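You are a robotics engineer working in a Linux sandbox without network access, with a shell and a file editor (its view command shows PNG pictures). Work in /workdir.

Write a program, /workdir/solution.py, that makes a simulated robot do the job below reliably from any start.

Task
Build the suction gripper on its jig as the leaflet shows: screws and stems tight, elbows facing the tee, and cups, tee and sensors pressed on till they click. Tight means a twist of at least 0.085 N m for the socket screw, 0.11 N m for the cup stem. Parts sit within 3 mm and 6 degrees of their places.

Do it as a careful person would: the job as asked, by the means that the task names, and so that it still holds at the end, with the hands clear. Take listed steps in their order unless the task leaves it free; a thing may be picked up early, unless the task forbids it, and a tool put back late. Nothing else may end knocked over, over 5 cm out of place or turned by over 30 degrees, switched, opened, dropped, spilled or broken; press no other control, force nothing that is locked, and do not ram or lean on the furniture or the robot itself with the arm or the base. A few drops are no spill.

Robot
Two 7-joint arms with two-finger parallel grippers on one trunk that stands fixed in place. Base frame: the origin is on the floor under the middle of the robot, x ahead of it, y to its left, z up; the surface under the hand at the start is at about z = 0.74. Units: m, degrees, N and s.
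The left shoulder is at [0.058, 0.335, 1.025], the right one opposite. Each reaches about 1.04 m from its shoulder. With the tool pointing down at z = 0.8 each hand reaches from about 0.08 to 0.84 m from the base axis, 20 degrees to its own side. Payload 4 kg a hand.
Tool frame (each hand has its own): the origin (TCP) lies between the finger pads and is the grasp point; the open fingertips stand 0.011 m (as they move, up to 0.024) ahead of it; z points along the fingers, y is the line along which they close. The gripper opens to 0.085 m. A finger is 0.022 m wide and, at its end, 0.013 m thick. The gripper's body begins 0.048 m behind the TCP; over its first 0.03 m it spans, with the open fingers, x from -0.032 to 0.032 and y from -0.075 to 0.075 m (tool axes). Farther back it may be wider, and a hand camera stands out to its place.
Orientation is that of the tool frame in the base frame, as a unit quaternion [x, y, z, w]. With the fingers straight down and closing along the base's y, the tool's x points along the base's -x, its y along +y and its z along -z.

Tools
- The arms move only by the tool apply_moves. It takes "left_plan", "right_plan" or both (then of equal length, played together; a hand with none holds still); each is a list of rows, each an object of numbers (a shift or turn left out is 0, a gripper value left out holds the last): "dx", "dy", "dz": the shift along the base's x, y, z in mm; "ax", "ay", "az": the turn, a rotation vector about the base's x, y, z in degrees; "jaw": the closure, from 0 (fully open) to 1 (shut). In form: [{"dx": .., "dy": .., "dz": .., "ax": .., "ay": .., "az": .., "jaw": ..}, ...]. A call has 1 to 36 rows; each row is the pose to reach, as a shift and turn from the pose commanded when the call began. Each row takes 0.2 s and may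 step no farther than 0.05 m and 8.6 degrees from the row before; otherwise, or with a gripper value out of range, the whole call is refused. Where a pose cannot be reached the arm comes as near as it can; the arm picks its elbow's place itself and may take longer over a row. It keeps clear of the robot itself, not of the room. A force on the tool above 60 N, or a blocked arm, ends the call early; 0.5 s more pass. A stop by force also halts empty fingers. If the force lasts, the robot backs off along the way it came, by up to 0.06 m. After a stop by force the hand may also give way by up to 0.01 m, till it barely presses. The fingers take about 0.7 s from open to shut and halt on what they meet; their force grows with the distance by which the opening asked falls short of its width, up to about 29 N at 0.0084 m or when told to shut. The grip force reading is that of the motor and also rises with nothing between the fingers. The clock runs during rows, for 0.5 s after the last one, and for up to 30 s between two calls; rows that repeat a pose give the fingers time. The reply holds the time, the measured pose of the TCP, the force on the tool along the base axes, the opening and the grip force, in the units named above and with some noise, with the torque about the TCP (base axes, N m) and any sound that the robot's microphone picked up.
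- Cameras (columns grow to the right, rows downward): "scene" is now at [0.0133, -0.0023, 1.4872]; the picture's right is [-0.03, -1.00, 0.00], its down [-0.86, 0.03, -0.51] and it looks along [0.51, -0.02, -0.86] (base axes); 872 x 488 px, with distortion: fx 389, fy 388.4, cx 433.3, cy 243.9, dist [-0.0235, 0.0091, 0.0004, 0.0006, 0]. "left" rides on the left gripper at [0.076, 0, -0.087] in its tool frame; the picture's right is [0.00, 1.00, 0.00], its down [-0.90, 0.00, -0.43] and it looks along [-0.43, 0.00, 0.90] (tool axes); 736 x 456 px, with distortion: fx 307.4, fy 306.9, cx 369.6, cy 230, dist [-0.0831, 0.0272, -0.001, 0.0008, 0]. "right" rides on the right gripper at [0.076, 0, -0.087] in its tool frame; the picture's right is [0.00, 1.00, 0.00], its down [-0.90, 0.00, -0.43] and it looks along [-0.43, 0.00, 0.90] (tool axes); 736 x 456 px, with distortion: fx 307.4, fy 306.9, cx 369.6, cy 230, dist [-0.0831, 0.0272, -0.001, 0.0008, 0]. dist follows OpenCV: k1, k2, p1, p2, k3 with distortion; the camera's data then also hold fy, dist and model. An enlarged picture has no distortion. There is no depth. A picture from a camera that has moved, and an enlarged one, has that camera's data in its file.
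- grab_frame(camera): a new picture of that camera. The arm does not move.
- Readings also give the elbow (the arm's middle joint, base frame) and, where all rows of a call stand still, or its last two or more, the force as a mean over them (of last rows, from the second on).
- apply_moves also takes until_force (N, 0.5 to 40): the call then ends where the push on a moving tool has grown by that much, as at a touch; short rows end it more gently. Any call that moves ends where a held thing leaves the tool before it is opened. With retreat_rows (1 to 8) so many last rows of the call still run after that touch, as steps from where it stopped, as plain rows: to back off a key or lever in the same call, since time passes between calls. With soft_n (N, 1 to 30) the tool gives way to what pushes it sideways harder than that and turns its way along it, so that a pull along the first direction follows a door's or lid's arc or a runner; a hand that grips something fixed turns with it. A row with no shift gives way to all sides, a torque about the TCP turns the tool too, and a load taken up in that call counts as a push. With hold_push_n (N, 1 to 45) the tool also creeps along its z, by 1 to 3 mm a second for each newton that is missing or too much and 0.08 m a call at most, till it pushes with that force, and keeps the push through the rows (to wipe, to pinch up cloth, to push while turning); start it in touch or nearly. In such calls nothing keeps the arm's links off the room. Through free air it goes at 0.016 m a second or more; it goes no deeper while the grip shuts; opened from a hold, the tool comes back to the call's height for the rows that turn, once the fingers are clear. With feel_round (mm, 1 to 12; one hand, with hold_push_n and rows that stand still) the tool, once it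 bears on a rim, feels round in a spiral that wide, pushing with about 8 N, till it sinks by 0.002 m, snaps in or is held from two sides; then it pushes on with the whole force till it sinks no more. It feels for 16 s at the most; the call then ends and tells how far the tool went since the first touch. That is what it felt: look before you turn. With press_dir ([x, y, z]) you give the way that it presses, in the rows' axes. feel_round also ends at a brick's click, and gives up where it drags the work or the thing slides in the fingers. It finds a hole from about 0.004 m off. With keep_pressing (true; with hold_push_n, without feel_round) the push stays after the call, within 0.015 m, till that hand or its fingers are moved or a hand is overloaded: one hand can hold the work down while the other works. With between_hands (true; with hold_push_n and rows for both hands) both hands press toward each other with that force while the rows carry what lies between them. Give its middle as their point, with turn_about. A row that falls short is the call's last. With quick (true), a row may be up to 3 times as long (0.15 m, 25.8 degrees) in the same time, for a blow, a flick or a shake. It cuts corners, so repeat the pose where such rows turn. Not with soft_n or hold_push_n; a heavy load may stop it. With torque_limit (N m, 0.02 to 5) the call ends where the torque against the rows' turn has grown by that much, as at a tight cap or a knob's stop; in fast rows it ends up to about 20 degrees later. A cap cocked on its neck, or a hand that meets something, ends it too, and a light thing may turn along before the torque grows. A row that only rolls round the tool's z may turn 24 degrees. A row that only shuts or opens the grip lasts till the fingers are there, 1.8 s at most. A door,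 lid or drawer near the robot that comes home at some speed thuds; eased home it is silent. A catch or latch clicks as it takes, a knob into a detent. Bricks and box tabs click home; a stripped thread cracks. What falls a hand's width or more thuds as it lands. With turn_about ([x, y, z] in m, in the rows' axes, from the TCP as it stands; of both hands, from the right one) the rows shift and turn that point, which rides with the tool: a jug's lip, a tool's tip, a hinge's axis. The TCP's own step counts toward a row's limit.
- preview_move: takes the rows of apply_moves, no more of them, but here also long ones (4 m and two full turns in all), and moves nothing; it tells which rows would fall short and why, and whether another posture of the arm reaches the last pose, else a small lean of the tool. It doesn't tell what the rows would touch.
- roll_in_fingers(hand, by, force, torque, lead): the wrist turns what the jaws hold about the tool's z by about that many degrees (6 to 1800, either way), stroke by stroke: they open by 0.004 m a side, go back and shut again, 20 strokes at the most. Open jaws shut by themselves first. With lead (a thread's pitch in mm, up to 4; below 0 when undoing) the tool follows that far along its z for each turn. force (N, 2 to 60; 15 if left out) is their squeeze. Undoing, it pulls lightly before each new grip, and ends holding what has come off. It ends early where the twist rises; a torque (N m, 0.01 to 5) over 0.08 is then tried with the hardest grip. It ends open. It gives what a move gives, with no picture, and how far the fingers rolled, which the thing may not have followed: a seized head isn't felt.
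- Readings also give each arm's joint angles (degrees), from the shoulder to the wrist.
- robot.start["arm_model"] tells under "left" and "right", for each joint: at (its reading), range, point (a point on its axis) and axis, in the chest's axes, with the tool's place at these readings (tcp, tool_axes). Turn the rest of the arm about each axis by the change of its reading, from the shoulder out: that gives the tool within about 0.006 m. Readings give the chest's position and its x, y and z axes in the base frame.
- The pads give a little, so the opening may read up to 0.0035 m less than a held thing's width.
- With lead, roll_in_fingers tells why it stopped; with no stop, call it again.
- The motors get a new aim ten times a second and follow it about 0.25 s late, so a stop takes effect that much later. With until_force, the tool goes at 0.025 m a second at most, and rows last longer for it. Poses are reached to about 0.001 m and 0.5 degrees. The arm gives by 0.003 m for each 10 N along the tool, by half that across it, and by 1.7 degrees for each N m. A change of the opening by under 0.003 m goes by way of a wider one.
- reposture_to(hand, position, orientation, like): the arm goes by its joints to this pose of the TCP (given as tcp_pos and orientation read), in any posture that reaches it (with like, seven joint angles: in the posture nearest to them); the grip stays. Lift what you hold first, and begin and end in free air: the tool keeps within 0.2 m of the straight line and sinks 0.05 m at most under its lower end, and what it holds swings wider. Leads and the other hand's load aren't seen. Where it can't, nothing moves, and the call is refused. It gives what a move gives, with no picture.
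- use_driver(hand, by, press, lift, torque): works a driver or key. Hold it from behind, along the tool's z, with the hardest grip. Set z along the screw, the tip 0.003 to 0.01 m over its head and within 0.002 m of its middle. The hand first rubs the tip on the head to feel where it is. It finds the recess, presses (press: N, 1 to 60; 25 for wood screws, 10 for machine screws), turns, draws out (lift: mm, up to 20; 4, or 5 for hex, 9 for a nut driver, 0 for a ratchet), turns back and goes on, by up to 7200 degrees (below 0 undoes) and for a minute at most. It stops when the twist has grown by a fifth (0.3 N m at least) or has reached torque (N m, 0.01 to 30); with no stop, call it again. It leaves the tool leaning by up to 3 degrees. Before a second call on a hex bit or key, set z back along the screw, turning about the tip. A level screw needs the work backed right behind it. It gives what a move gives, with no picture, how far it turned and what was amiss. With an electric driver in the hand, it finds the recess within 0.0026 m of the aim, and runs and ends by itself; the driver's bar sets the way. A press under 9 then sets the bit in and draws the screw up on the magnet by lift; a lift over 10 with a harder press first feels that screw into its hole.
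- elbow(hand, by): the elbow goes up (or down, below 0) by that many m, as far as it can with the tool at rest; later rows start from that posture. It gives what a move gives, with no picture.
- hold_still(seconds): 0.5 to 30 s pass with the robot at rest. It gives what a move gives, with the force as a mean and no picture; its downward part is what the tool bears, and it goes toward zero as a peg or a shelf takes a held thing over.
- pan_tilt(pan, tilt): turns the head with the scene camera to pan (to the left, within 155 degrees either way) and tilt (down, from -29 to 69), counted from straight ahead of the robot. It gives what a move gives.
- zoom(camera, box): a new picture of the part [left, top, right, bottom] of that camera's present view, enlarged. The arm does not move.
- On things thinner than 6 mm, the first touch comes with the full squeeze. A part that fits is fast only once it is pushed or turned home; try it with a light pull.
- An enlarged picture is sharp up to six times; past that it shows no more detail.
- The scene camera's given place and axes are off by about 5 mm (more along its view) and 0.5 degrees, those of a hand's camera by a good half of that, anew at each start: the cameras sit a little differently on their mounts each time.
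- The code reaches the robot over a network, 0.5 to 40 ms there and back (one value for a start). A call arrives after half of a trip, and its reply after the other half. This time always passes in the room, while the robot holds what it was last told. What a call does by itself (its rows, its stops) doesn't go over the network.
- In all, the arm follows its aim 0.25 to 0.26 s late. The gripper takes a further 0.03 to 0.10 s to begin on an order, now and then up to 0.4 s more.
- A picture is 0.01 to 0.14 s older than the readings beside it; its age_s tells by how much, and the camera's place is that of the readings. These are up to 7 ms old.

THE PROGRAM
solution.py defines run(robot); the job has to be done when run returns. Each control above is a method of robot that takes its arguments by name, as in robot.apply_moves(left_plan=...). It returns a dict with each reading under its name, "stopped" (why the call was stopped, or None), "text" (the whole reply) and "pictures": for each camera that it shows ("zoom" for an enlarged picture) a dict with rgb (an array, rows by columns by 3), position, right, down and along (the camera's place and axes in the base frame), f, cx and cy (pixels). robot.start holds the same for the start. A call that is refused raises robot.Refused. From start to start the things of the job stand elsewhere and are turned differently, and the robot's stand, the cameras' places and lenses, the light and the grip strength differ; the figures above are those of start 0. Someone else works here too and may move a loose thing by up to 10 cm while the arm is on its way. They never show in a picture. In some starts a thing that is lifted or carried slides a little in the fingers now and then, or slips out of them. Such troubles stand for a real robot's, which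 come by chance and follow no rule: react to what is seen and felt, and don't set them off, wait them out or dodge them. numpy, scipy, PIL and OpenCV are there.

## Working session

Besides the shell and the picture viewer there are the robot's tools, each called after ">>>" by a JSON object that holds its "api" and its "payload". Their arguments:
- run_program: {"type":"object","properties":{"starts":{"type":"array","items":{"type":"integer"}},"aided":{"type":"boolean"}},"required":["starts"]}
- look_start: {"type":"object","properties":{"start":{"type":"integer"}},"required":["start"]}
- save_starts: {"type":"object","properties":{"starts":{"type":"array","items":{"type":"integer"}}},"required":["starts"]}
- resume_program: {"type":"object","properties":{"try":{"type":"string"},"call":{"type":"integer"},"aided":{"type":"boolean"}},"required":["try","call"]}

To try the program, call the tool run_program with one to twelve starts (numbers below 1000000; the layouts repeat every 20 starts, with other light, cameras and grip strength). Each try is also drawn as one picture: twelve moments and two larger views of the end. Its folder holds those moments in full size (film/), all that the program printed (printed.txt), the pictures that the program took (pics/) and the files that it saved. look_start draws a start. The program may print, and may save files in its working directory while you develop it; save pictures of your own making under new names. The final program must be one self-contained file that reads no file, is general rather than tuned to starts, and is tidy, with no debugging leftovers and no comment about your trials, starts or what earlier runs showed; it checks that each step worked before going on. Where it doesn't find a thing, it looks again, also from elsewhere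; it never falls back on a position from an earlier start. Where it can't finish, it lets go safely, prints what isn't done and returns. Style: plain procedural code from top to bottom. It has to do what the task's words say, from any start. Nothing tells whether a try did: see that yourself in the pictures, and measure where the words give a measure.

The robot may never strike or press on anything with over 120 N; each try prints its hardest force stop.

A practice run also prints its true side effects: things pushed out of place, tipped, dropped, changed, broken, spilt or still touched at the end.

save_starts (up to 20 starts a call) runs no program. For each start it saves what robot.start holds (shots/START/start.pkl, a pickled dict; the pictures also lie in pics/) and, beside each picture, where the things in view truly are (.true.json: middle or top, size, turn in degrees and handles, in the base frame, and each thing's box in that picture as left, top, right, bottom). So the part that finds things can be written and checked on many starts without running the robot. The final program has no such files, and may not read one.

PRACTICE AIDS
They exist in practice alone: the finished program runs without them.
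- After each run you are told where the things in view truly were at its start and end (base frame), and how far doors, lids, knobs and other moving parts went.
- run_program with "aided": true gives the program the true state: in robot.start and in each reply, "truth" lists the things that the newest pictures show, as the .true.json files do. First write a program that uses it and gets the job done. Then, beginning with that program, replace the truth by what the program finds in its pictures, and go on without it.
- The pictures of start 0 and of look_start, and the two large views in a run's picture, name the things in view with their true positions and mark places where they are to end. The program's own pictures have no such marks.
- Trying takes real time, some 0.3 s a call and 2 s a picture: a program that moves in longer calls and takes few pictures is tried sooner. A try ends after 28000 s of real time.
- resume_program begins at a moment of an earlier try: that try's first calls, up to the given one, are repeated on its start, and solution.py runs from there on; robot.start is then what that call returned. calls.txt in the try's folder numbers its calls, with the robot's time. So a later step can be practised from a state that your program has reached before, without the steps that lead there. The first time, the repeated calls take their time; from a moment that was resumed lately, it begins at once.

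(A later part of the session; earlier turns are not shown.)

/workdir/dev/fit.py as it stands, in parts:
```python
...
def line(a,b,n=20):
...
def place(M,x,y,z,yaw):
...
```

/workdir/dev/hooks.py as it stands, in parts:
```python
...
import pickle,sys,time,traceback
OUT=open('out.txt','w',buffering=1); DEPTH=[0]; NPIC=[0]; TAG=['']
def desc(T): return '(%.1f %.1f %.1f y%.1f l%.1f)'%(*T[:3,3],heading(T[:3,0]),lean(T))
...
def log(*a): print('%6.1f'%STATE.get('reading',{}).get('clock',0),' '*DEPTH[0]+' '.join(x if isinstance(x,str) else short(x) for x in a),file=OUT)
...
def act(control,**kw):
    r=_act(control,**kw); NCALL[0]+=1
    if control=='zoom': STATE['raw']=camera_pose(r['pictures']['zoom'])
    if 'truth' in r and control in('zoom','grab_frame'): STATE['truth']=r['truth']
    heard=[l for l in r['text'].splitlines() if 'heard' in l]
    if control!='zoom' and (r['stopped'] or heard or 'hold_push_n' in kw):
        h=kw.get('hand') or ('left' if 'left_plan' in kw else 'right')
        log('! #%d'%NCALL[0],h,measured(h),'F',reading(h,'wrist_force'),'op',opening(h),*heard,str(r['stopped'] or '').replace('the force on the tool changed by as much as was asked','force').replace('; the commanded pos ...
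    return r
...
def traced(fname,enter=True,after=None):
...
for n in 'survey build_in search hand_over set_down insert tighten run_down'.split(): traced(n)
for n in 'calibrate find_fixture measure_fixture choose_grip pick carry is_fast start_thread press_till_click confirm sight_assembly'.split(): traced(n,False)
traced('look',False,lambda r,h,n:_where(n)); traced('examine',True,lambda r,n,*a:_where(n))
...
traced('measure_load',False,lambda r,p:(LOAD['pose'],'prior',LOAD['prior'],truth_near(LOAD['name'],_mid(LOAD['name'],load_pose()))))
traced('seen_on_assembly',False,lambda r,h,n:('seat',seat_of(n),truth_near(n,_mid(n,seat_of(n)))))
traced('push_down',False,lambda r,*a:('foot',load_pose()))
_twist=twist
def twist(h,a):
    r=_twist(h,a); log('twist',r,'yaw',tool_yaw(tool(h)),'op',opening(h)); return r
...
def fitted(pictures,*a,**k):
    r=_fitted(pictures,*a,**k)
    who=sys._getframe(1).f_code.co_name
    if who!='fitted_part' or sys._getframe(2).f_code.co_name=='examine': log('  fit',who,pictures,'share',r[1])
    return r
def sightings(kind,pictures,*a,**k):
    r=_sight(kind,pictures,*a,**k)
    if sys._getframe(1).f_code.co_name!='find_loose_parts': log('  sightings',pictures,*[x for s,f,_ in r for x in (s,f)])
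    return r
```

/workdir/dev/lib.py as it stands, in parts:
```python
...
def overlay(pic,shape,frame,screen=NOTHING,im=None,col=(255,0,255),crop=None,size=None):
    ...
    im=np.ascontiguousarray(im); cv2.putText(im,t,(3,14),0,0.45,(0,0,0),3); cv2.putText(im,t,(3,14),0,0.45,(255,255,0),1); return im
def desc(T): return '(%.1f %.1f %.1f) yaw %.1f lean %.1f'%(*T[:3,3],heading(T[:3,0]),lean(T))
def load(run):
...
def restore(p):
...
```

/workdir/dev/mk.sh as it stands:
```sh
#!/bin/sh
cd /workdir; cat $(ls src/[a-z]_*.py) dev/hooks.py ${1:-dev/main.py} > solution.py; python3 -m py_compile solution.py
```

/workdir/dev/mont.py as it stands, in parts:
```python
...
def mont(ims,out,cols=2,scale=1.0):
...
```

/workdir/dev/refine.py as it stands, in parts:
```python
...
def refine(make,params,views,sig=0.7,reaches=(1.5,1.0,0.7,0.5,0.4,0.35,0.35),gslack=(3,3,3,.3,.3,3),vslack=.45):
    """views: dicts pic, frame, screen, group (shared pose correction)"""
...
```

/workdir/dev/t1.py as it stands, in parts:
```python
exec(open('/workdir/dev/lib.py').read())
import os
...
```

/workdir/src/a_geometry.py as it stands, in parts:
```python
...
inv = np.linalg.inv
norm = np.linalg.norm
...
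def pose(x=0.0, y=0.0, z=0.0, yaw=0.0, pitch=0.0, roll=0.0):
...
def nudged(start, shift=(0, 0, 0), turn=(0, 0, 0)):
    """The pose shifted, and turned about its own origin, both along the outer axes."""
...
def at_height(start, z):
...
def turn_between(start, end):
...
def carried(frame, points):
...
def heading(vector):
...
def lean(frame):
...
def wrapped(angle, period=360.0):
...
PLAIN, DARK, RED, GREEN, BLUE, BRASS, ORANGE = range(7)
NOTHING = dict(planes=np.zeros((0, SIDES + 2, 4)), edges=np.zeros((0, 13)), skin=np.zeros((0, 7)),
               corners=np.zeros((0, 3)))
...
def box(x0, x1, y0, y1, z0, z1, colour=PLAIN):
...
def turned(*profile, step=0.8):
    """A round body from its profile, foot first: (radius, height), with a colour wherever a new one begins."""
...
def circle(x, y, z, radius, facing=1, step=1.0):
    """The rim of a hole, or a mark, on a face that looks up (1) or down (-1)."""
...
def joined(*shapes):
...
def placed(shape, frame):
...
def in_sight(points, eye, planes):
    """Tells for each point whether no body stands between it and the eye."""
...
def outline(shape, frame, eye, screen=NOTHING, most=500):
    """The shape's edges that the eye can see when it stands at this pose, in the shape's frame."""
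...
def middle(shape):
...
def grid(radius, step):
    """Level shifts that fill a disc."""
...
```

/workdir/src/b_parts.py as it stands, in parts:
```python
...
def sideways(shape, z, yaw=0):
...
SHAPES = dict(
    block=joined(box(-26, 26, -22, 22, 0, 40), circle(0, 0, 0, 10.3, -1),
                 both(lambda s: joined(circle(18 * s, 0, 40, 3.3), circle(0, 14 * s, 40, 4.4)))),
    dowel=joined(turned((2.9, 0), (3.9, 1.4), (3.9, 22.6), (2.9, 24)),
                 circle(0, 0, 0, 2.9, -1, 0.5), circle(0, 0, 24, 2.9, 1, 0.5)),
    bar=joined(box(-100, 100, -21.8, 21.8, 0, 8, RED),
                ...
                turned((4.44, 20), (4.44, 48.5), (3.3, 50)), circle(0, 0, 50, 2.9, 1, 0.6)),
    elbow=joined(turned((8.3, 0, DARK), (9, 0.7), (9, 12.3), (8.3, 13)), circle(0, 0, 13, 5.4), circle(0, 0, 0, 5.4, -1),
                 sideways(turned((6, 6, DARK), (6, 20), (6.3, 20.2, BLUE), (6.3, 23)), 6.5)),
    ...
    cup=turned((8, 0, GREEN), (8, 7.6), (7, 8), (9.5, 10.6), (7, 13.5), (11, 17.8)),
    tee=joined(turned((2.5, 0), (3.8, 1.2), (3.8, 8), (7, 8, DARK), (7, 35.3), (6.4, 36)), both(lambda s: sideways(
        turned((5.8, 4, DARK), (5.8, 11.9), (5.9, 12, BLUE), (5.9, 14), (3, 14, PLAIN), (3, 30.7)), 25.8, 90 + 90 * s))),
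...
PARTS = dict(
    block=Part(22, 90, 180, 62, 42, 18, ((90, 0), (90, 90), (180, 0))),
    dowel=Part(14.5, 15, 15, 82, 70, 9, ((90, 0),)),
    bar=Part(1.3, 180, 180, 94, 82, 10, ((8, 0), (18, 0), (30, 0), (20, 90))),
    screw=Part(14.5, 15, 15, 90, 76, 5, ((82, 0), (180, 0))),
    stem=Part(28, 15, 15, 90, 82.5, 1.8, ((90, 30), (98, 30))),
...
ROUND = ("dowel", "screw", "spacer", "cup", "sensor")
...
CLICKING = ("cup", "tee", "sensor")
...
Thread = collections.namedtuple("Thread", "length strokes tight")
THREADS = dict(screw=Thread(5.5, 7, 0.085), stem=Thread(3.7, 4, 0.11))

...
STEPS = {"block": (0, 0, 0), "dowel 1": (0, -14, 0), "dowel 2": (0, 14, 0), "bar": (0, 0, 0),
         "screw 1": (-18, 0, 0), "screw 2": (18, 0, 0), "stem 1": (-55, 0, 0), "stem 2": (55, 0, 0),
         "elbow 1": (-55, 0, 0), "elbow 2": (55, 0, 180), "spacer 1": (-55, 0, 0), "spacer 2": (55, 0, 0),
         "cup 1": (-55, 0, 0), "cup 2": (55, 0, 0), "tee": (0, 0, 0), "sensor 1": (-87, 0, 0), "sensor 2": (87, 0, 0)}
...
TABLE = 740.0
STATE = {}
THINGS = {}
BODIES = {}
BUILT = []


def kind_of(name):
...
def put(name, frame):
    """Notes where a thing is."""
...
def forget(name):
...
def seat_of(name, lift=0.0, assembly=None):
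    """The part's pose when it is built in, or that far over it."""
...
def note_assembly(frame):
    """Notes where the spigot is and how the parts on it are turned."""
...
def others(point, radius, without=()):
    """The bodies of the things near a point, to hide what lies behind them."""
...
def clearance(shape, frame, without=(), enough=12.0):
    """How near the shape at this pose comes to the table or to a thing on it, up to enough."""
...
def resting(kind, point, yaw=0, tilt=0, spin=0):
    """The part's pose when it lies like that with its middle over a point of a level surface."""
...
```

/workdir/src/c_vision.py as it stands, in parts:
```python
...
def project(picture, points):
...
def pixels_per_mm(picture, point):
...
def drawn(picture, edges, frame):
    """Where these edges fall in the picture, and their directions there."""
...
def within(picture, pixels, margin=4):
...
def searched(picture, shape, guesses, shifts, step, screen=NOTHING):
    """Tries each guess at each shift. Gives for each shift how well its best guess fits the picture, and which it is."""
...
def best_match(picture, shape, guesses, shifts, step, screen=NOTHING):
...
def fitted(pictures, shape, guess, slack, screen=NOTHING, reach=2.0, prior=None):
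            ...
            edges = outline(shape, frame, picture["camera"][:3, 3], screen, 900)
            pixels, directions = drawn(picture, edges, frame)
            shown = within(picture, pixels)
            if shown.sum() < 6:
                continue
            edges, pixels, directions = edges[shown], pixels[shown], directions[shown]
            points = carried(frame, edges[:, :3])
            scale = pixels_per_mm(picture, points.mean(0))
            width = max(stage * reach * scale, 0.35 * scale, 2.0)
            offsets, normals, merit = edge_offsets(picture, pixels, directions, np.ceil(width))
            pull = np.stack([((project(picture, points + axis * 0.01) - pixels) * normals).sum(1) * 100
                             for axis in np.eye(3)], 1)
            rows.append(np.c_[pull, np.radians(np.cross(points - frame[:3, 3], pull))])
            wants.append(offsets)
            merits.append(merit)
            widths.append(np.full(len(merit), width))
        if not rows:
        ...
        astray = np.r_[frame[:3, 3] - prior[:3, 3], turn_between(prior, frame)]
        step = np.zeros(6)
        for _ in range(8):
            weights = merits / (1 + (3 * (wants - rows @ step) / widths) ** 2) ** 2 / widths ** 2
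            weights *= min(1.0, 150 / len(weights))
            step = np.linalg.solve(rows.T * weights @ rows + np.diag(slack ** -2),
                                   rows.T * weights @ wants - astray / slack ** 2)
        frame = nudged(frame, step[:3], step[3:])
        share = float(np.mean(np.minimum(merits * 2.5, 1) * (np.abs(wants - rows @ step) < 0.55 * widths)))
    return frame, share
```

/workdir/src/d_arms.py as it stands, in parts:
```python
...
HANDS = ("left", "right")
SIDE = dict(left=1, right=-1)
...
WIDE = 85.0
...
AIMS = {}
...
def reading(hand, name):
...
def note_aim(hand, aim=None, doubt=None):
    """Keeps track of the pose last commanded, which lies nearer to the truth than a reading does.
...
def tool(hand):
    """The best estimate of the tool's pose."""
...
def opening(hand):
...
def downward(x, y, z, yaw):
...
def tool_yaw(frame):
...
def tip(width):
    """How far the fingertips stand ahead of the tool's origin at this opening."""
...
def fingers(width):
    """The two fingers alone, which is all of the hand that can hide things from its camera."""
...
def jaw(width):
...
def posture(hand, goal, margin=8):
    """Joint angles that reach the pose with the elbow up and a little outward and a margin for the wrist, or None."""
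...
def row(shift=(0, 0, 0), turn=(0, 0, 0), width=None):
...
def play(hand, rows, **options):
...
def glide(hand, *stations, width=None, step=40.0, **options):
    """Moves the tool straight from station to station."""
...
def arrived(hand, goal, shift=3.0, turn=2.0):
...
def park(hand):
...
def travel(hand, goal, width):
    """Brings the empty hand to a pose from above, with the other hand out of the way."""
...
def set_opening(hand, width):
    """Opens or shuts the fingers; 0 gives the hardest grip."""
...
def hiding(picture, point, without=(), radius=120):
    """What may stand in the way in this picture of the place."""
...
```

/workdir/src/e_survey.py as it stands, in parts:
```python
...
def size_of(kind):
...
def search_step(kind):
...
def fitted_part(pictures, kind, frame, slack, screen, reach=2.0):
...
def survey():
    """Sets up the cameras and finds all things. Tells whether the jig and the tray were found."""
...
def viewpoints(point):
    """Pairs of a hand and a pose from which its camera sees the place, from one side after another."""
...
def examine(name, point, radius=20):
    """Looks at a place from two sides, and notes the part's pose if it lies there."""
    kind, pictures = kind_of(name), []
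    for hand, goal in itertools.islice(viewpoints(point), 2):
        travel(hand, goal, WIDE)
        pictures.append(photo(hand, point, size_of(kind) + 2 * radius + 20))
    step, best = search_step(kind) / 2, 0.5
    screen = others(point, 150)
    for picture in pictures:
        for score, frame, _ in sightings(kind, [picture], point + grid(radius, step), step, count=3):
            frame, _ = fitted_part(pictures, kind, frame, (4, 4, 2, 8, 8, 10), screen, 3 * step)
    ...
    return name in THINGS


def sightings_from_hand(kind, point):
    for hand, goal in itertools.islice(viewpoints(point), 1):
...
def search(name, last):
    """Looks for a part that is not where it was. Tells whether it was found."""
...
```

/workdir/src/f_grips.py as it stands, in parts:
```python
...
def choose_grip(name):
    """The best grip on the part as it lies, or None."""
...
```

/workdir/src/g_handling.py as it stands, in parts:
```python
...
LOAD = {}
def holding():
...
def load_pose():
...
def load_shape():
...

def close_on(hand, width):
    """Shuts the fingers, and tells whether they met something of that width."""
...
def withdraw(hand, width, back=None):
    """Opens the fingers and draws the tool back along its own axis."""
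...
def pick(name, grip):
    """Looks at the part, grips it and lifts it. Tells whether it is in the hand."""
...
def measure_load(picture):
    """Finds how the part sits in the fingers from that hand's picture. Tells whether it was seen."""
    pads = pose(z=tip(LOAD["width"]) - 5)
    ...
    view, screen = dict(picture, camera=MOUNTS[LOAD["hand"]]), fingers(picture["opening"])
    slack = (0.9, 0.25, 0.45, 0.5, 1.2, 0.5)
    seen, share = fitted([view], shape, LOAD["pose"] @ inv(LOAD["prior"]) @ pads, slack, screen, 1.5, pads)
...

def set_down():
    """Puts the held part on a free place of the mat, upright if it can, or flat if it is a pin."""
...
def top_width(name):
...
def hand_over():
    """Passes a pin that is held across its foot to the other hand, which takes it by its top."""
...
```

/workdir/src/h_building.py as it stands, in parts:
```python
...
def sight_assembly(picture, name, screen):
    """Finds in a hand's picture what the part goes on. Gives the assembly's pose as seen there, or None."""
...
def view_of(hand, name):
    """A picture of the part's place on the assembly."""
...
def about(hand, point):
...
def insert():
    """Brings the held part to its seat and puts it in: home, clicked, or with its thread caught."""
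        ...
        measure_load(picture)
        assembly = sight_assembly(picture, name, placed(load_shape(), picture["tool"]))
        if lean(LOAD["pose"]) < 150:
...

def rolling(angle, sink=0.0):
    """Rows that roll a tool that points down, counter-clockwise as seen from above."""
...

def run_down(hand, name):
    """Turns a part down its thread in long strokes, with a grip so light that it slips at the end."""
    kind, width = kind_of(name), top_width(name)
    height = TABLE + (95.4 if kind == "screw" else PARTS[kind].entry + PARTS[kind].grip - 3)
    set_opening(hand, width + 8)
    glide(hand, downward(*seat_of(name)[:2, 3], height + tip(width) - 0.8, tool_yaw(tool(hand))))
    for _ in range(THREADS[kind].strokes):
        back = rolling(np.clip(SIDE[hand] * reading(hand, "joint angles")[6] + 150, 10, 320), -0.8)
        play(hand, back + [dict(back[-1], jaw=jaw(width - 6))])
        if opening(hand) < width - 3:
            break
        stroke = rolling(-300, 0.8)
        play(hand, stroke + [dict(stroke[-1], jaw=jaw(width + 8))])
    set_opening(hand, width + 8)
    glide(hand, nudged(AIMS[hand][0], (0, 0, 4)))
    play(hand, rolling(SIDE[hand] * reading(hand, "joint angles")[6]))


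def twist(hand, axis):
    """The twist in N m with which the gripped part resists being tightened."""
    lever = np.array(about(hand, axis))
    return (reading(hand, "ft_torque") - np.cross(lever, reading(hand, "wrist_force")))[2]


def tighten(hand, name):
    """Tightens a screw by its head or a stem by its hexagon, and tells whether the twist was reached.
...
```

View /workdir/v/a.png

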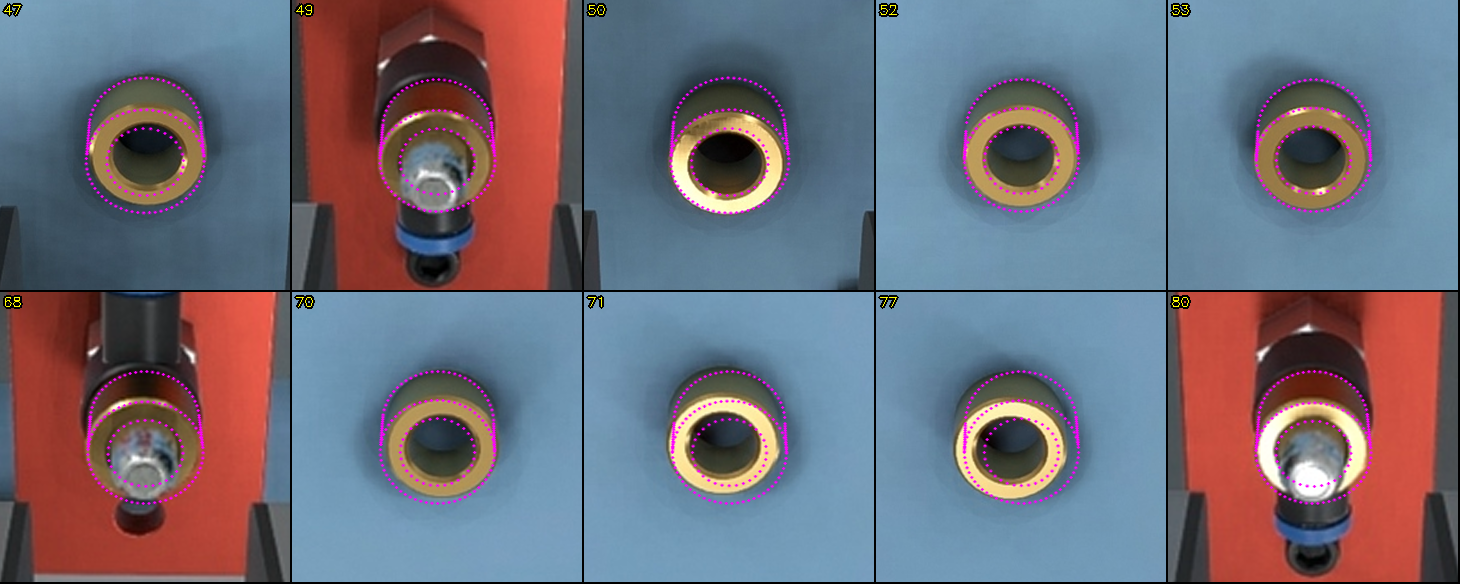

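```bash
cd /workdir && cat > dev/t2.py <<'EOF'
exec(open('/workdir/dev/refine.py').read())
P=load('020')
def views_of(word,kind,minscale=2.5,zmax=790,most=10):
    out=[]
    for p in P:
        if p['source']=='scene' or not p['truth']: continue
        for t in p['truth']:
            c=np.array(t['centre'])*1000
            if t['name'].endswith(word) and c[2]<zmax and t['tilt']==0 and within(p,project(p,c),40) and pixels_per_mm(p,c)>minscale:
                F=resting(kind,(c[0],c[1],740 if kind!='bar' else 756),t['yaw']); scr=placed(fingers(p['opening']),p['tool'])
                if in_sight(carried(F,SHAPES[kind]['corners']),p['camera'][:3,3],scr['planes']).mean()<0.95: continue
                out.append(dict(pic=p,frame=F,screen=scr,group=(round(c[0]),round(c[1])),slack=.7,sc=pixels_per_mm(p,c)))
    out.sort(key=lambda v:-v['sc']); out=out[:most]
    for v in out:
        v['frame'],_=best_match(v['pic'],SHAPES[kind],[v['frame']],grid(3,.4),.6,v['screen'])
    print(kind,[(v['pic']['n'],round(v['sc'],1)) for v in out])
    return out
G=(.5,.5,.01,.01,.01,2)
V=views_of('spacer','spacer')
def spacer(r,rt,zt,h,ri,rb,zb): return joined(turned((r-.6,0,BRASS),(r,.6),(r,zt),(rt,h)),circle(0,0,h,ri),circle(0,0,zb,rb))
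sh=refine(spacer,dict(r=8,rt=7.4,zt=9.4,h=10,ri=5.3,rb=4.7,zb=9.4),V,sig=.3,gslack=G,reaches=(.6,.4,.35,.3,.3))
ims=[overlay(v['pic'],sh,v['frame'],v['screen'],crop=1.4,size=250) for v in V[:6]]
V=views_of('elbow','elbow',1.9)
def elbow(r,rt,zt,h,ri,rs,rc,x1,x2,zs): return joined(turned((r-.7,0,DARK),(r,.7),(r,zt),(rt,h)),circle(0,0,h,ri),sideways(turned((rs,6,DARK),(rs,x1),(rc,x1+.2,BLUE),(rc,x2)),zs))
sh=refine(elbow,dict(r=9,rt=8.3,zt=12.3,h=13,ri=5.4,rs=6,rc=6.3,x1=20,x2=23,zs=6.5),V,sig=.4,gslack=G,reaches=(.8,.6,.4,.35,.3,.3))
ims+=[overlay(v['pic'],sh,v['frame'],v['screen'],crop=1.3,size=250) for v in V[:6]]
V=views_of('cup','cup',1.5)
ims+=[overlay(v['pic'],NOTHING|dict(corners=SHAPES['cup']['corners']),v['frame'],v['screen'],crop=1.3,size=250) for v in V[:6]]
ims+=[overlay(v['pic'],SHAPES['cup'],v['frame'],v['screen'],crop=1.3,size=250) for v in V[:6]]
mont(ims,'v/a.png',6)
EOF
python3 dev/t2.py
```

```text
spacer [(50, np.float64(6.0)), (47, np.float64(6.0)), (78, np.float64(6.0)), (66, np.float64(6.0)), (58, np.float64(5.3)), (53, np.float64(5.3)), (77, np.float64(5.3)), (56, np.float64(5.3)), (64, np.float64(5.3)), (61, np.float64(5.3))]
r=7.92(0.03) rt=7.48(0.02) zt=9.15(0.18) h=10.41(0.09) ri=5.29(0.02) rb=4.70(0.30) zb=9.40(0.30)
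elbow [(41, np.float64(5.0)), (44, np.float64(5.0)), (17, np.float64(2.4)), (15, np.float64(2.4)), (16, np.float64(2.4)), (35, np.float64(2.3)), (34, np.float64(2.3)), (33, np.float64(2.3)), (28, np.float64(2.2)), (36, np.float64(2.2))]
r=8.71(0.03) rt=8.30(0.40) zt=13.19(0.13) h=12.88(0.14) ri=4.87(0.04) rs=5.80(0.04) rc=5.93(0.06) x1=19.48(0.06) x2=22.39(0.08) zs=6.55(0.13)
cup [(156, np.float64(1.7)), (204, np.float64(1.7)), (208, np.float64(1.7)), (152, np.float64(1.7)), (157, np.float64(1.6)), (104, np.float64(1.6)), (200, np.float64(1.6)), (211, np.float64(1.6)), (205, np.float64(1.6)), (148, np.float64(1.6))]
```

View /workdir/v/a.png

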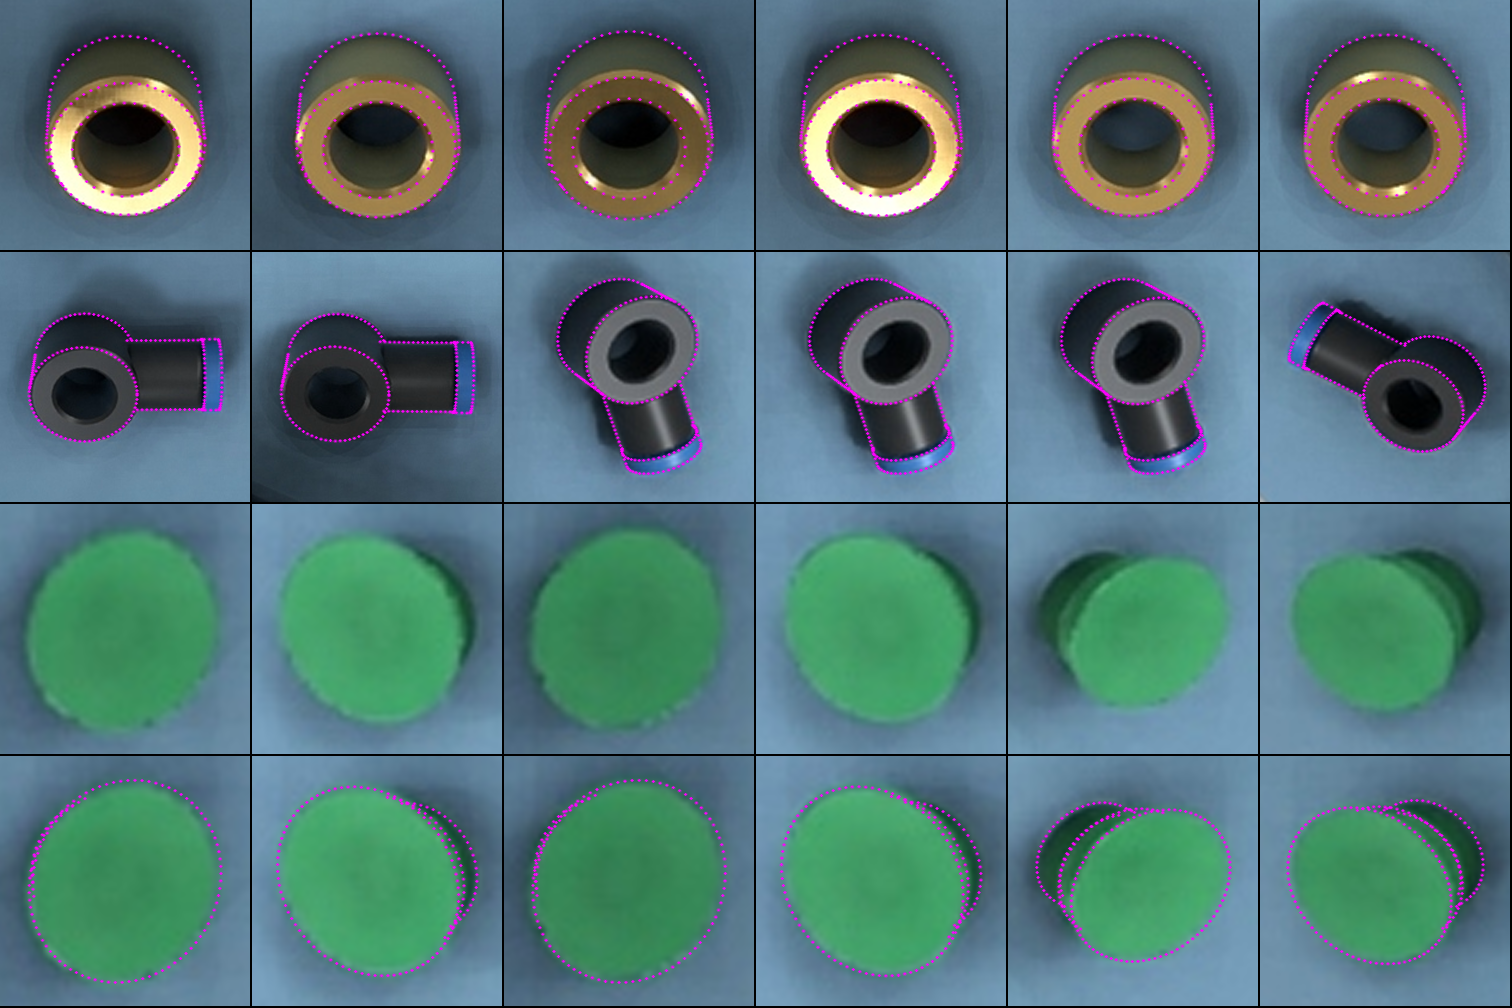

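```bash
cd /workdir && cp -r src /tmp/src_v1 && python3 - <<'EOF'
def sub(f,a,b,n=1):
    s=open(f).read(); assert s.count(a)>=1,(f,a); open(f,'w').write(s.replace(a,b))
def between(f,a,b,new):
    s=open(f).read(); i=s.index(a); j=s.index(b,i) if b else len(s); open(f,'w').write(s[:i]+new+s[j:])
B='src/b_parts.py'
between(B,'    elbow=joined(','    tee=joined(','''    elbow=joined(turned((8.4, 0, DARK), (8.85, 0.5), (8.85, 12.6), (8.5, 13)), circle(0, 0, 13, 4.9), circle(0, 0, 0, 4.9, -1),
                 sideways(turned((5.8, 6, DARK), (5.8, 19.5), (5.95, 19.7, BLUE), (5.95, 22.5)), 6.5)),
    spacer=joined(turned((7.6, 0, BRASS), (7.92, 0.5), (7.92, 9.5), (7.6, 10)), circle(0, 0, 10, 7.6), circle(0, 0, 0, 7.6, -1),
                  circle(0, 0, 10, 5.1), circle(0, 0, 0, 5.1, -1)),
    cup=turned((8, 0, GREEN), (8, 7.6), (7, 8), (9.4, 10.6), (7, 13.5), (10.75, 17.8)),
''')
sub(B,'Thread(5.5, 7, 0.085), stem=Thread(3.7, 4, 0.11)','Thread(5.5, 6, 0.085), stem=Thread(3.7, 3, 0.11)')
sub('src/c_vision.py','''        share = float(np.mean(np.minimum(merits * 2.5, 1) * (np.abs(wants - rows @ step) < 0.55 * widths)))''',
'''        share = float(np.mean(np.minimum(merits * 2.5, 1) * (np.abs(wants - rows @ step) < np.maximum(widths - 0.9, 0.8 * widths - 0.5))))''')
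sub('src/c_vision.py','''        share = float(np.mean(np.minimum(merits * 2.5, 1) * (np.abs(wants - rows @ step) < np.maximum(widths - 0.9, 0.8 * widths - 0.5))))''',
'''        share = float(np.mean(np.minimum(merits * 2.5, 1) * (np.abs(wants - rows @ step) < widths - 0.9)))''')
sub('src/c_vision.py','width = max(stage * reach * scale, 0.35 * scale, 2.0)','width = max(stage * reach * scale, 0.45 * scale, 2.0)')
E='src/e_survey.py'
between(E,'    step, best = search_step(kind) / 2, 0.5','def sightings_from_hand','''    step, screen, found = search_step(kind) / 2, others(point, 150), []
    for picture in pictures:
        for score, guess, _ in sightings(kind, [picture], point + grid(radius, step), step, count=3):
            for slack, handicap in (((4, 4, 0, 0, 0, 10), 0), ((4, 4, 2, 8, 8, 10), 0.12)):
                frame, _ = fitted_part(pictures, kind, guess, slack, screen, 3 * step)
                share = np.mean([fitted_part([view], kind, frame, (1, 1, 0, 0, 0, 1), screen, 1.2)[1] for view in pictures])
                if score > 0.25 and share > 0.5 and clearance(SHAPES[kind], frame, ["tray"]) > -3:
                    found.append((share + 0.3 * score - handicap, frame))
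    if found:
        put(name, max(found, key=lambda item: item[0])[1])
    return bool(found)


''')
G='src/g_handling.py'
sub(G,'''def close_on(''','''def load_screen(picture):
    """What hides the scene from the camera of the hand that holds the part."""
    return placed(joined(fingers(picture["opening"]), placed(SHAPES[kind_of(LOAD["name"])], LOAD["pose"])), picture["tool"])


def close_on(''')
between(G,'    slack = (0.9, 0.25, 0.45, 0.5, 1.2, 0.5)','def set_down','''    slack = (0.9, 0.25, 0.45, 0.5, 1.2, 3)
    seen, share = fitted([view], shape, LOAD["pose"] @ inv(LOAD["prior"]) @ pads, slack, screen, 1.5, pads)
    LOAD["pose"] = seen @ inv(pads) @ LOAD["prior"]
    if share < 0.6:
        shifts = np.array([(x, 0, z) for x in np.arange(-4, 4.1, 0.8) for z in np.arange(-6, 12, 0.8)])
        guesses = [nudged(pads, turn=(0, a, 0)) for a in range(-24, 25, 3)]
        scores, choices = searched(view, shape, guesses, shifts, 0.8, screen)
        best = np.argmax(scores - 0.015 * abs(shifts[:, 0]) - 0.002 * abs(shifts[:, 2]) - 0.01 * abs(choices - 8))
        slid = nudged(guesses[choices[best]], shifts[best])
        seen, better = fitted([view], shape, slid, slack, screen, 1.5)
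        if better > share + 0.2:
            LOAD.update(pose=seen @ inv(pads) @ LOAD["prior"], prior=slid @ inv(pads) @ LOAD["prior"])


''')
sub(G,'''from that hand's picture. Tells whether it was seen."""''','''from that hand's picture."""''')
H='src/h_building.py'
sub(H,'placed(load_shape(), picture["tool"]))','load_screen(picture))')
between(H,'def run_down','def twist(','''def run_down(hand, name):
    """Turns a part down its thread in long strokes, with a grip so light that it slips at the end.

    At a screw the fingertips keep just over the dowels, and so lose its head shortly before it is home.
    """
    kind, width = kind_of(name), top_width(name)
    height = TABLE + (94.2 if kind == "screw" else PARTS[kind].entry + PARTS[kind].grip - 3)
    set_opening(hand, width + 8)
    glide(hand, downward(*seat_of(name)[:2, 3], height + tip(width), tool_yaw(tool(hand))))
    for _ in range(THREADS[kind].strokes):
        back = rolling(np.clip(SIDE[hand] * reading(hand, "joint angles")[6] + 150, 10, 320))
        play(hand, back + [dict(back[-1], jaw=jaw(width - 6))])
        if opening(hand) < width - 3:
            break
        stroke = rolling(-300)
        play(hand, stroke + [dict(stroke[-1], jaw=jaw(width + 8))])
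    set_opening(hand, width + 8)
    glide(hand, nudged(AIMS[hand][0], (0, 0, 4)))
    play(hand, rolling(SIDE[hand] * reading(hand, "joint angles")[6]))


''')
between(H,'def rolling','def run_down','''def rolling(angle):
    """Rows that roll a tool that points down, counter-clockwise as seen from above."""
    count = int(abs(angle) / 24) + 1
    return [row(turn=(0, 0, angle * part)) for part in np.arange(1, count + 1) / count]


''')
between(H,'def tighten','',r'''def surely_over(twists, least):
    """Tells whether the last few noisy readings show a twist over the least one."""
    return any(np.mean(twists[-count:]) > least + 0.065 / np.sqrt(count) for count in range(1, len(twists) + 1))


def tighten(hand, name):
    """Tightens a screw by its head or a stem by its hexagon, and tells whether the twist was reached.

    The screw is held off the middle of the pads and turned in short strokes, as the dowels stand beside it.
    """
    kind, seat = kind_of(name), seat_of(name)
    width, spare, height, aside, sweep, pace = (9, 7, 14.8, 7, 52, 5) if kind == "screw" else (18, 10, 14.5, 0, 100, 3)
    facing = wrapped(heading(seat[:3, 0]) - tool_yaw(tool(hand)), 180) + tool_yaw(tool(hand))
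    level = downward(*seat[:2, 3], seat[2, 3] + height + tip(width), facing)
    level = level @ pose(x=aside * np.sign(level[:3, 0] @ (seat[:3, 3] - STATE["assembly"][:3, 3])))
    centre = pose(*seat[:3, 3])
    set_opening(hand, width + spare)
    glide(hand, at_height(centre @ pose(yaw=sweep / 2) @ inv(centre) @ level, tool(hand)[2, 3]))
    for stroke in range(40):
        left = sweep - 7 * (stroke % 3)
        glide(hand, centre @ pose(yaw=left - sweep / 2) @ inv(centre) @ level, step=6)
        if not close_on(hand, width):
            break
        reply = play(hand, [row(turn=(0, 0, -angle)) for angle in np.linspace(0, left, left // pace + 1)[1:]],
                     turn_about=about(hand, seat[:3, 3]), torque_limit=THREADS[kind].tight)
        twists = []
        while reply["stopped"] and turn_between(level, tool(hand))[2] > -sweep / 2 and len(twists) < 50:
            play(hand, [row(turn=(0, 0, -2.5))], turn_about=about(hand, seat[:3, 3]))
            twists.append(twist(hand, seat[:3, 3]))
            if surely_over(twists, THREADS[kind].tight):
                return True
        set_opening(hand, width + spare)
    return False


def seen_on_assembly(picture, name):
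    """The part's pose at or over its seat, as a hand's picture shows it; None if it does not."""
    kind = kind_of(name)
    own = placed(fingers(picture["opening"]), picture["tool"])
    assembly = sight_assembly(picture, name, joined(own, placed(SHAPES[kind], seat_of(name))))
    if assembly is None:
        return None
    seat = seat_of(name, 0, assembly)
    screen = hiding(picture, seat[:3, 3], [name])
    lifts = np.arange(-1, PARTS[kind].entry - PARTS[kind].seat + 2)
    span = 0 if kind in ROUND else 30 if kind in ("stem", "elbow") else 6
    turns = np.linspace(-span, span, 1 + 2 * int(span * size_of(kind) / 200))
    frame, score = best_match(picture, SHAPES[kind], [nudged(seat, turn=(0, 0, a)) for a in turns],
                              np.outer(lifts, (0, 0, 1)), 1, screen)
    frame, share = fitted([picture], SHAPES[kind], frame, (0.3, 0.3, 1, 0.5, 0.5, 4), screen, 1.5)
    return frame if score > 0.25 and share > 0.5 else None


def is_home(name, frame):
    return frame is not None and frame[2, 3] < seat_of(name)[2, 3] + 2.5


def inspect(hand, name, views):
    """The part's pose at or over its seat, or None. Looks from so many other sides too till it is seen home."""
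    frame = seen_on_assembly(view_of(hand, name), name)
    for hand, goal in itertools.islice(viewpoints(seat_of(name, size_of(kind_of(name)) / 2)[:3, 3]), views):
        if is_home(name, frame):
            break
        travel(hand, goal, WIDE)
        seen = seen_on_assembly(view_of(hand, name), name)
        frame = frame if seen is None else seen
    return frame


def build_in(name):
    """Fetches a part from wherever it is and builds it in. Tells whether it sits in its place."""
    kind = kind_of(name)
    last = BODIES[name]["centre"] if name in THINGS else THINGS["jig"][:3, 3]
    for _ in range(16):
        if name not in THINGS and not (search(name, last) or search(name, last)):
            return False
        last, grip = BODIES[name]["centre"], choose_grip(name)
        if grip is None:
            forget(name)
        if grip is None or not pick(name, grip):
            continue
        done = (grip.use == "build in" or (grip.use == "hand over" and hand_over())) and insert()
        hand = LOAD["hand"]
        last = np.array([*load_pose()[:2, 3], TABLE + 20])
        if not done and holding():
            set_down()
            continue
        if done and kind in THREADS:
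            run_down(hand, name)
            if not tighten(hand, name):
                FLAWS.append(f"{name} could not be shown to be tight")
        if done or norm((last - seat_of(name)[:3, 3])[:2]) < 25:
            withdraw(hand, LOAD["width"] + 9 if kind != "stem" else 28)
            frame = inspect(hand, name, 3 if done else 1)
            if is_home(name, frame) and (done or kind not in (*THREADS, *CLICKING)):
                BUILT.append(name)
                note_assembly(frame if name in ("block", "bar") else STATE["assembly"])
                return True
            if frame is not None:
                put(name, frame)
    return False
''')
sub(B,'BUILT = []\n','BUILT = []\nFLAWS = []\n')
open('src/z_run.py','w').write('''

# ---------------------------------------------------------------- the last touches

def pinch(place, width):
    """Shuts the fingers lightly across a thing, which swings it into line. The place is that of the fingertips."""
    goals = [(hand, place @ pose(yaw=yaw, pitch=180) @ pose(z=-tip(width))) for hand in HANDS for yaw in (0, 180)]
    for hand, goal in sorted(goals, key=lambda pair: -SIDE[pair[0]] * place[1, 3]):
        if posture(hand, goal) is not None and travel(hand, goal @ pose(z=-60), width + 18):
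            glide(hand, goal, step=5, until_force=6)
            if arrived(hand, goal):
                set_opening(hand, width - 3)
            withdraw(hand, width + 18, 60)
            return


def askew(name):
    """By how much a part is turned from its place, or for the bar from the jig; None if it is not seen there."""
    for hand, goal in itertools.islice(viewpoints(seat_of(name, 45)[:3, 3]), 4):
        travel(hand, goal, WIDE)
        frame = seen_on_assembly(view_of(hand, name), name)
        if is_home(name, frame):
            wanted = THINGS["jig"] if name == "bar" else seat_of(name)
            return wrapped(heading(frame[:3, 0]) - heading(wanted[:3, 0]), PARTS[kind_of(name)].period)
    return None


def line_up(name, allowed):
    """Turns the bar square to the jig, which leaves it some play, or an elbow to face the tee."""
    turn = askew(name)
    for _ in range(4):
        if turn is None or abs(turn) < allowed:
            break
        if name == "bar":
            pinch(THINGS["jig"] @ pose(84, 0, PARTS["bar"].seat + 2), 44)
        else:
            pinch(seat_of(name) @ pose(26, 0, 4), 12)
        turn = askew(name)
    if turn is None or abs(turn) > 1.7 * allowed:
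        FLAWS.append(f"{name} could not be shown to be in line")


def build():
    if survey() and all(build_in(name) for name in STEPS):
        for name, allowed in (("bar", 0.8), ("elbow 1", 3), ("elbow 2", 3)):
            line_up(name, allowed)


def run(robot):
    STATE["robot"] = robot
    act("hold_still", seconds=0.5)
    for hand in HANDS:
        note_aim(hand)
    try:
        build()
    except robot.Refused as refusal:
        FLAWS.append(f"a move was refused ({refusal})")
    if LOAD and holding():
        set_down()
    for hand in HANDS:
        park(hand)
    undone = FLAWS + [f"{name} is not built in" for name in STEPS if name not in BUILT]
    print("Not done: " + "; ".join(undone) if undone else "The gripper is built.")
''')
K='dev/hooks.py'
sub(K,"choose_grip pick carry is_fast start_thread press_till_click confirm sight_assembly'","choose_grip pick carry is_fast start_thread press_till_click inspect sight_assembly askew pinch'")
sub(K,"traced('seen_on_assembly',False,lambda r,h,n:","traced('seen_on_assembly',False,lambda r,p,n:")
sub(K,"    r=_act(control,**kw); NCALL[0]+=1\n","    r=_act(control,**kw); NCALL[0]+=1\n    if r.get('clock',0)>CAP[0]: raise RuntimeError('dev time cap')\n")
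sub(K,"NPIC=[0];","NPIC=[0]; CAP=[1900];")
sub(K,"def sightings(kind,","def best_match(*a,**k):\n    r=_best(*a,**k); who=sys._getframe(1).f_code.co_name\n    if who in('look','seen_on_assembly'): log('  fit match',who,r[1])\n    return r\ndef sightings(kind,")
sub(K,"if who!='fitted_part' or sys._getframe(2).f_code.co_name=='examine': log","if who!='fitted_part' or sys._getframe(2).f_code.co_name in('examine','<listcomp>'): log")
EOF
cat > dev/t2.py <<'EOF'
exec(open('/workdir/dev/lib.py').read())
P=load('020'); R=[]
_f=fitted;_b=best_match
def fitted(*a,**k):
    r=_f(*a,**k); R.append(r[1]); return r
def best_match(*a,**k):
    r=_b(*a,**k); R.append(r[1]); return r
def tr(p,word): return [np.array(t['centre'])*1000 for t in p['truth'] if t['name'].endswith(word)]
for p in P[:81]:
    if p['tag']!='view_of': continue
    restore(p); name=LOAD['name']
    if p['opening']<LOAD['width']+3 and kind_of(name)!='stem' or p['opening']<12:
        R.clear(); measure_load(p); r1=np.round(R,2).tolist(); R.clear(); a=sight_assembly(p,name,load_screen(p))
        F=p['tool']@LOAD['pose']; c=carried(F,middle(SHAPES[kind_of(name)])); t=min(tr(p,{'dowel':'pin'}.get(kind_of(name),kind_of(name))),key=lambda t:norm(t-c))
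        b=tr(p,'block')
        print(p['n'],name,'load',r1,np.round(t-c,1),'lean %.1f'%lean(F),'asm',np.round(R,2).tolist(),None if a is None else (np.round((b[0]-a[:3,3])[:2],1).tolist() if b else '',round(heading(a[:3,0]),1)))
    else:
        out=[]
        names=list(STEPS); i=names.index(name)
        for k in names[i:i+3]:
            restore(p)
            if k!=name: BUILT.append(name); put(name,seat_of(name))
            if not within(p,project(p,seat_of(k,8)[:3,3]),30) or (name=='block' and k=='bar'): continue
            R.clear(); f=seen_on_assembly(p,k); out.append('%s %s %s'%(k,np.round(R[2:],2).tolist(),None if f is None else '%.1f'%(f[2,3]-seat_of(k)[2,3])))
        print('   ',p['n'],' | '.join(out))
EOF
python3 dev/t2.py
```

```text
12 block load [0.88] [ 0.8 -1.1 -0.5] lean 0.4 asm [0.56, 0.79] ([1.9, -1.7], np.float64(89.9))
    13 block [0.72, 0.37] None | dowel 1 [0.19, 0.18] None | dowel 2 [0.19, 0.17] None
15 dowel 1 load [0.66] [0.  0.5 0.1] lean 0.2 asm [0.74, 0.95] ([-0.5, -0.2], np.float64(89.7))
16 dowel 1 load [0.64] [-0.1 -0.5  0.5] lean 0.1 asm [0.8, 0.93] ([0.1, -0.5], np.float64(89.7))
    17 dowel 1 [0.54, 0.78] 0.0 | dowel 2 [0.27, 0.19] None | bar [0.02, 0.15] None
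19 dowel 2 load [0.6] [ 0.3 -0.2  0.5] lean 0.1 asm [0.72, 0.68] ([-0.2, -0.5], np.float64(90.4))
20 dowel 2 load [0.58, 0.72] [ 0.5  0.2 -0.6] lean 0.4 asm [0.77, 0.86] ([0.0, -0.3], np.float64(90.8))
21 dowel 2 load [0.48, 0.66] [-1.7  0.7  1.6] lean 0.5 asm [0.75, 0.79] ([-0.2, -0.3], np.float64(90.5))
    22 dowel 2 [0.65, 0.64] -0.2 | bar [0.02, 0.12] None | screw 1 [0.07, 0.08] None
24 bar load [0.91] [-0.4  0.2  0.9] lean 0.4 asm [0.42, 0.89] ([-0.7, 0.3], np.float64(90.9))
    25 bar [0.71, 0.7] 0.6 | screw 1 [0.05, 0.29] None | screw 2 [0.06, 0.21] None
27 screw 1 load [0.85] [ 0.6 -0.5 -0.1] lean 0.1 asm [0.55, 0.71] ([0.6, -1.6], np.float64(91.0))
    28 screw 1 [0.66, 0.93] 0.3 | screw 2 [0.13, 0.36] None | stem 1 [0.13, 0.18] None
30 screw 2 load [0.67] [ 0.1 -0.8  1. ] lean 0.3 asm [0.73, 0.72] ([-0.3, -1.4], np.float64(88.9))
    31 screw 2 [0.51, 0.96] -0.6 | stem 1 [0.0, 0.0] None | stem 2 [0.09, 0.2] None
33 stem 1 load [0.65] [-0.  -1.5  0.3] lean 0.3 asm [0.52, 0.62] ([-0.3, -0.9], np.float64(88.5))
34 stem 1 load [0.69] [-0.6  0.2 -0.6] lean 0.3 asm [0.55, 0.62] ([-0.3, -0.0], np.float64(88.5))
35 stem 1 load [0.69] [-0.2 -1.2 -1.1] lean 0.2 asm [0.53, 0.6] ([-0.3, -0.9], np.float64(88.6))
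    36 stem 1 [0.71, 0.77] 0.8 | elbow 1 [0.12, 0.27] None
38 stem 2 load [0.61] [ 0.3 -0.9  0.4] lean 0.2 asm [0.5, 0.79] ([-0.1, -0.9], np.float64(89.6))
39 stem 2 load [0.58, 0.57] [-0.8  0.7  0.4] lean 0.4 asm [0.52, 0.68] ([-0.4, 0.7], np.float64(89.6))
    40 stem 2 [0.71, 0.84] 0.5 | elbow 2 [0.07, 0.2] None
42 elbow 1 load [0.82] [ 0.1  0.2 -0.1] lean 0.1 asm [0.55, 0.8] ([-0.0, -0.6], np.float64(88.5))
    43 elbow 1 [0.6, 0.89] -1.1 | elbow 2 [0.07, 0.44] None | spacer 1 [0.02, 0.32] None
45 elbow 2 load [0.75] [ 0.4 -0.6  0.8] lean 0.3 asm [0.51, 0.78] ([-0.1, -0.7], np.float64(88.6))
    46 elbow 2 [0.63, 0.89] -1.0 | spacer 2 [0.02, 0.33] None
48 spacer 1 load [0.91] [-0.9 -0.4  0.5] lean 0.4 asm [0.63, 0.78] ([-0.7, -0.2], np.float64(88.4))
    49 spacer 1 [0.53, 0.78] 0.0 | cup 1 [0.07, 0.32] None
67 spacer 2 load [0.92] [ 0.3 -0.2  0.5] lean 0.3 asm [0.38, 0.67] ([-0.2, -0.4], np.float64(89.1))
    68 spacer 2 [0.57, 0.68] -1.4 | cup 2 [0.07, 0.33] None
79 spacer 2 load [0.91] [1.  0.9 1.3] lean 0.2 asm [0.51, 0.65] ([0.8, -1.0], np.float64(88.5))
    80 spacer 2 [0.49, 0.8] -0.5 | cup 2 [0.08, 0.12] None
```

```bash
cd /workdir && cat > dev/t2.py <<'EOF'
exec(open('/workdir/dev/refine.py').read())
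P=load('020')
V=[]
for i in (10,12,13,14,15,17,22,23,24,25,28,31,36,40,41,43,44,46,47,49,51,72):
    p=P[i]; restore(p); STATE['assembly']=pose(410.2,50.7,740,90)
    own=placed(fingers(p['opening']),p['tool'])
    extra=[placed(SHAPES[kind_of(n)],seat_of(n)) for n in BUILT+([LOAD['name']] if LOAD and p['tag']=='view_of' else [])]
    if i in(12,15,24): extra.append(load_screen(p))
    v=dict(pic=p,frame=pose(410.2,50.7,740,90),screen=joined(own,*extra),group=0,slack=.55)
    if within(p,drawn(p,outline(SHAPES['jig'],v['frame'],p['camera'][:3,3],v['screen']),v['frame'])[0]).sum()>30: V.append(v)
print([v['pic']['n'] for v in V])
def jig(a,b,h,z0,r,hs,sa,sb,ht): return joined(box(-a,a,-b,b,z0,h), turned((r,h),(r,hs)), box(-sa,sa,-sb,sb,hs,ht))
sh=refine(jig,dict(a=94.8,b=59.8,h=15,z0=0,r=15.8,hs=42,sa=8,sb=5.7,ht=62),V,sig=1.2,gslack=(.3,.3,.01,.01,.01,.3),reaches=(2.5,2,1.5,1,.7,.5,.5))
for v in V: print(v['pic']['n'],np.round(v['frame'][:3,3]-(410.2,50.7,740),1),end='; ')
v=V[0]; im=overlay(v['pic'],sh,v['frame'],v['screen'])
c=project(v['pic'],np.array([410,50,790.])).astype(int)
mont([im,cv2.resize(v['pic']['rgb'][c[1]-57:c[1]+57,c[0]-92:c[0]+92],(736,456),interpolation=cv2.INTER_CUBIC),overlay(V[2]['pic'],sh,V[2]['frame'],V[2]['screen']),overlay(P[13],SHAPES['block'],pose(410.2,50.7,782,90))],'v/a.png',2)
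EOF
python3 dev/t2.py
```

```text
[10, 12, 13, 15, 17, 22, 23, 24, 25, 28, 31, 36, 40, 43, 44, 46, 49, 72]
a=94.71(0.14) b=59.67(0.09) h=14.97(0.30) z0=-0.49(0.37) r=16.03(0.07) hs=41.16(0.55) sa=8.56(0.15) sb=5.81(0.14) ht=60.87(0.55)
10 [-0.2  0.1 -0.1]; 12 [ 0.  -0.3 -0. ]; 13 [-0.3  0.2  0.2]; 15 [ 0.7 -0.2 -0. ]; 17 [ 1.1 -0.3 -0.3]; 22 [0.5 0.1 0.2]; 23 [-0.2 -0.1  0.4]; 24 [ 0.8 -0.2 -0.4]; 25 [ 0.9 -0.1 -0.3]; 28 [ 0.3 -0.2  0. ]; 31 [1.  0.3 0.1]; 36 [ 0.8  0.1 -0.1]; 40 [ 0.9 -0.3  0.3]; 43 [ 0.3 -0.1 -0.2]; 44 [ 0.  -0.1 -0.3]; 46 [ 0.3  0.2 -0.2]; 49 [ 1.1 -0.2 -0. ]; 72 [ 0.6 -0.5  0.3]; 
```

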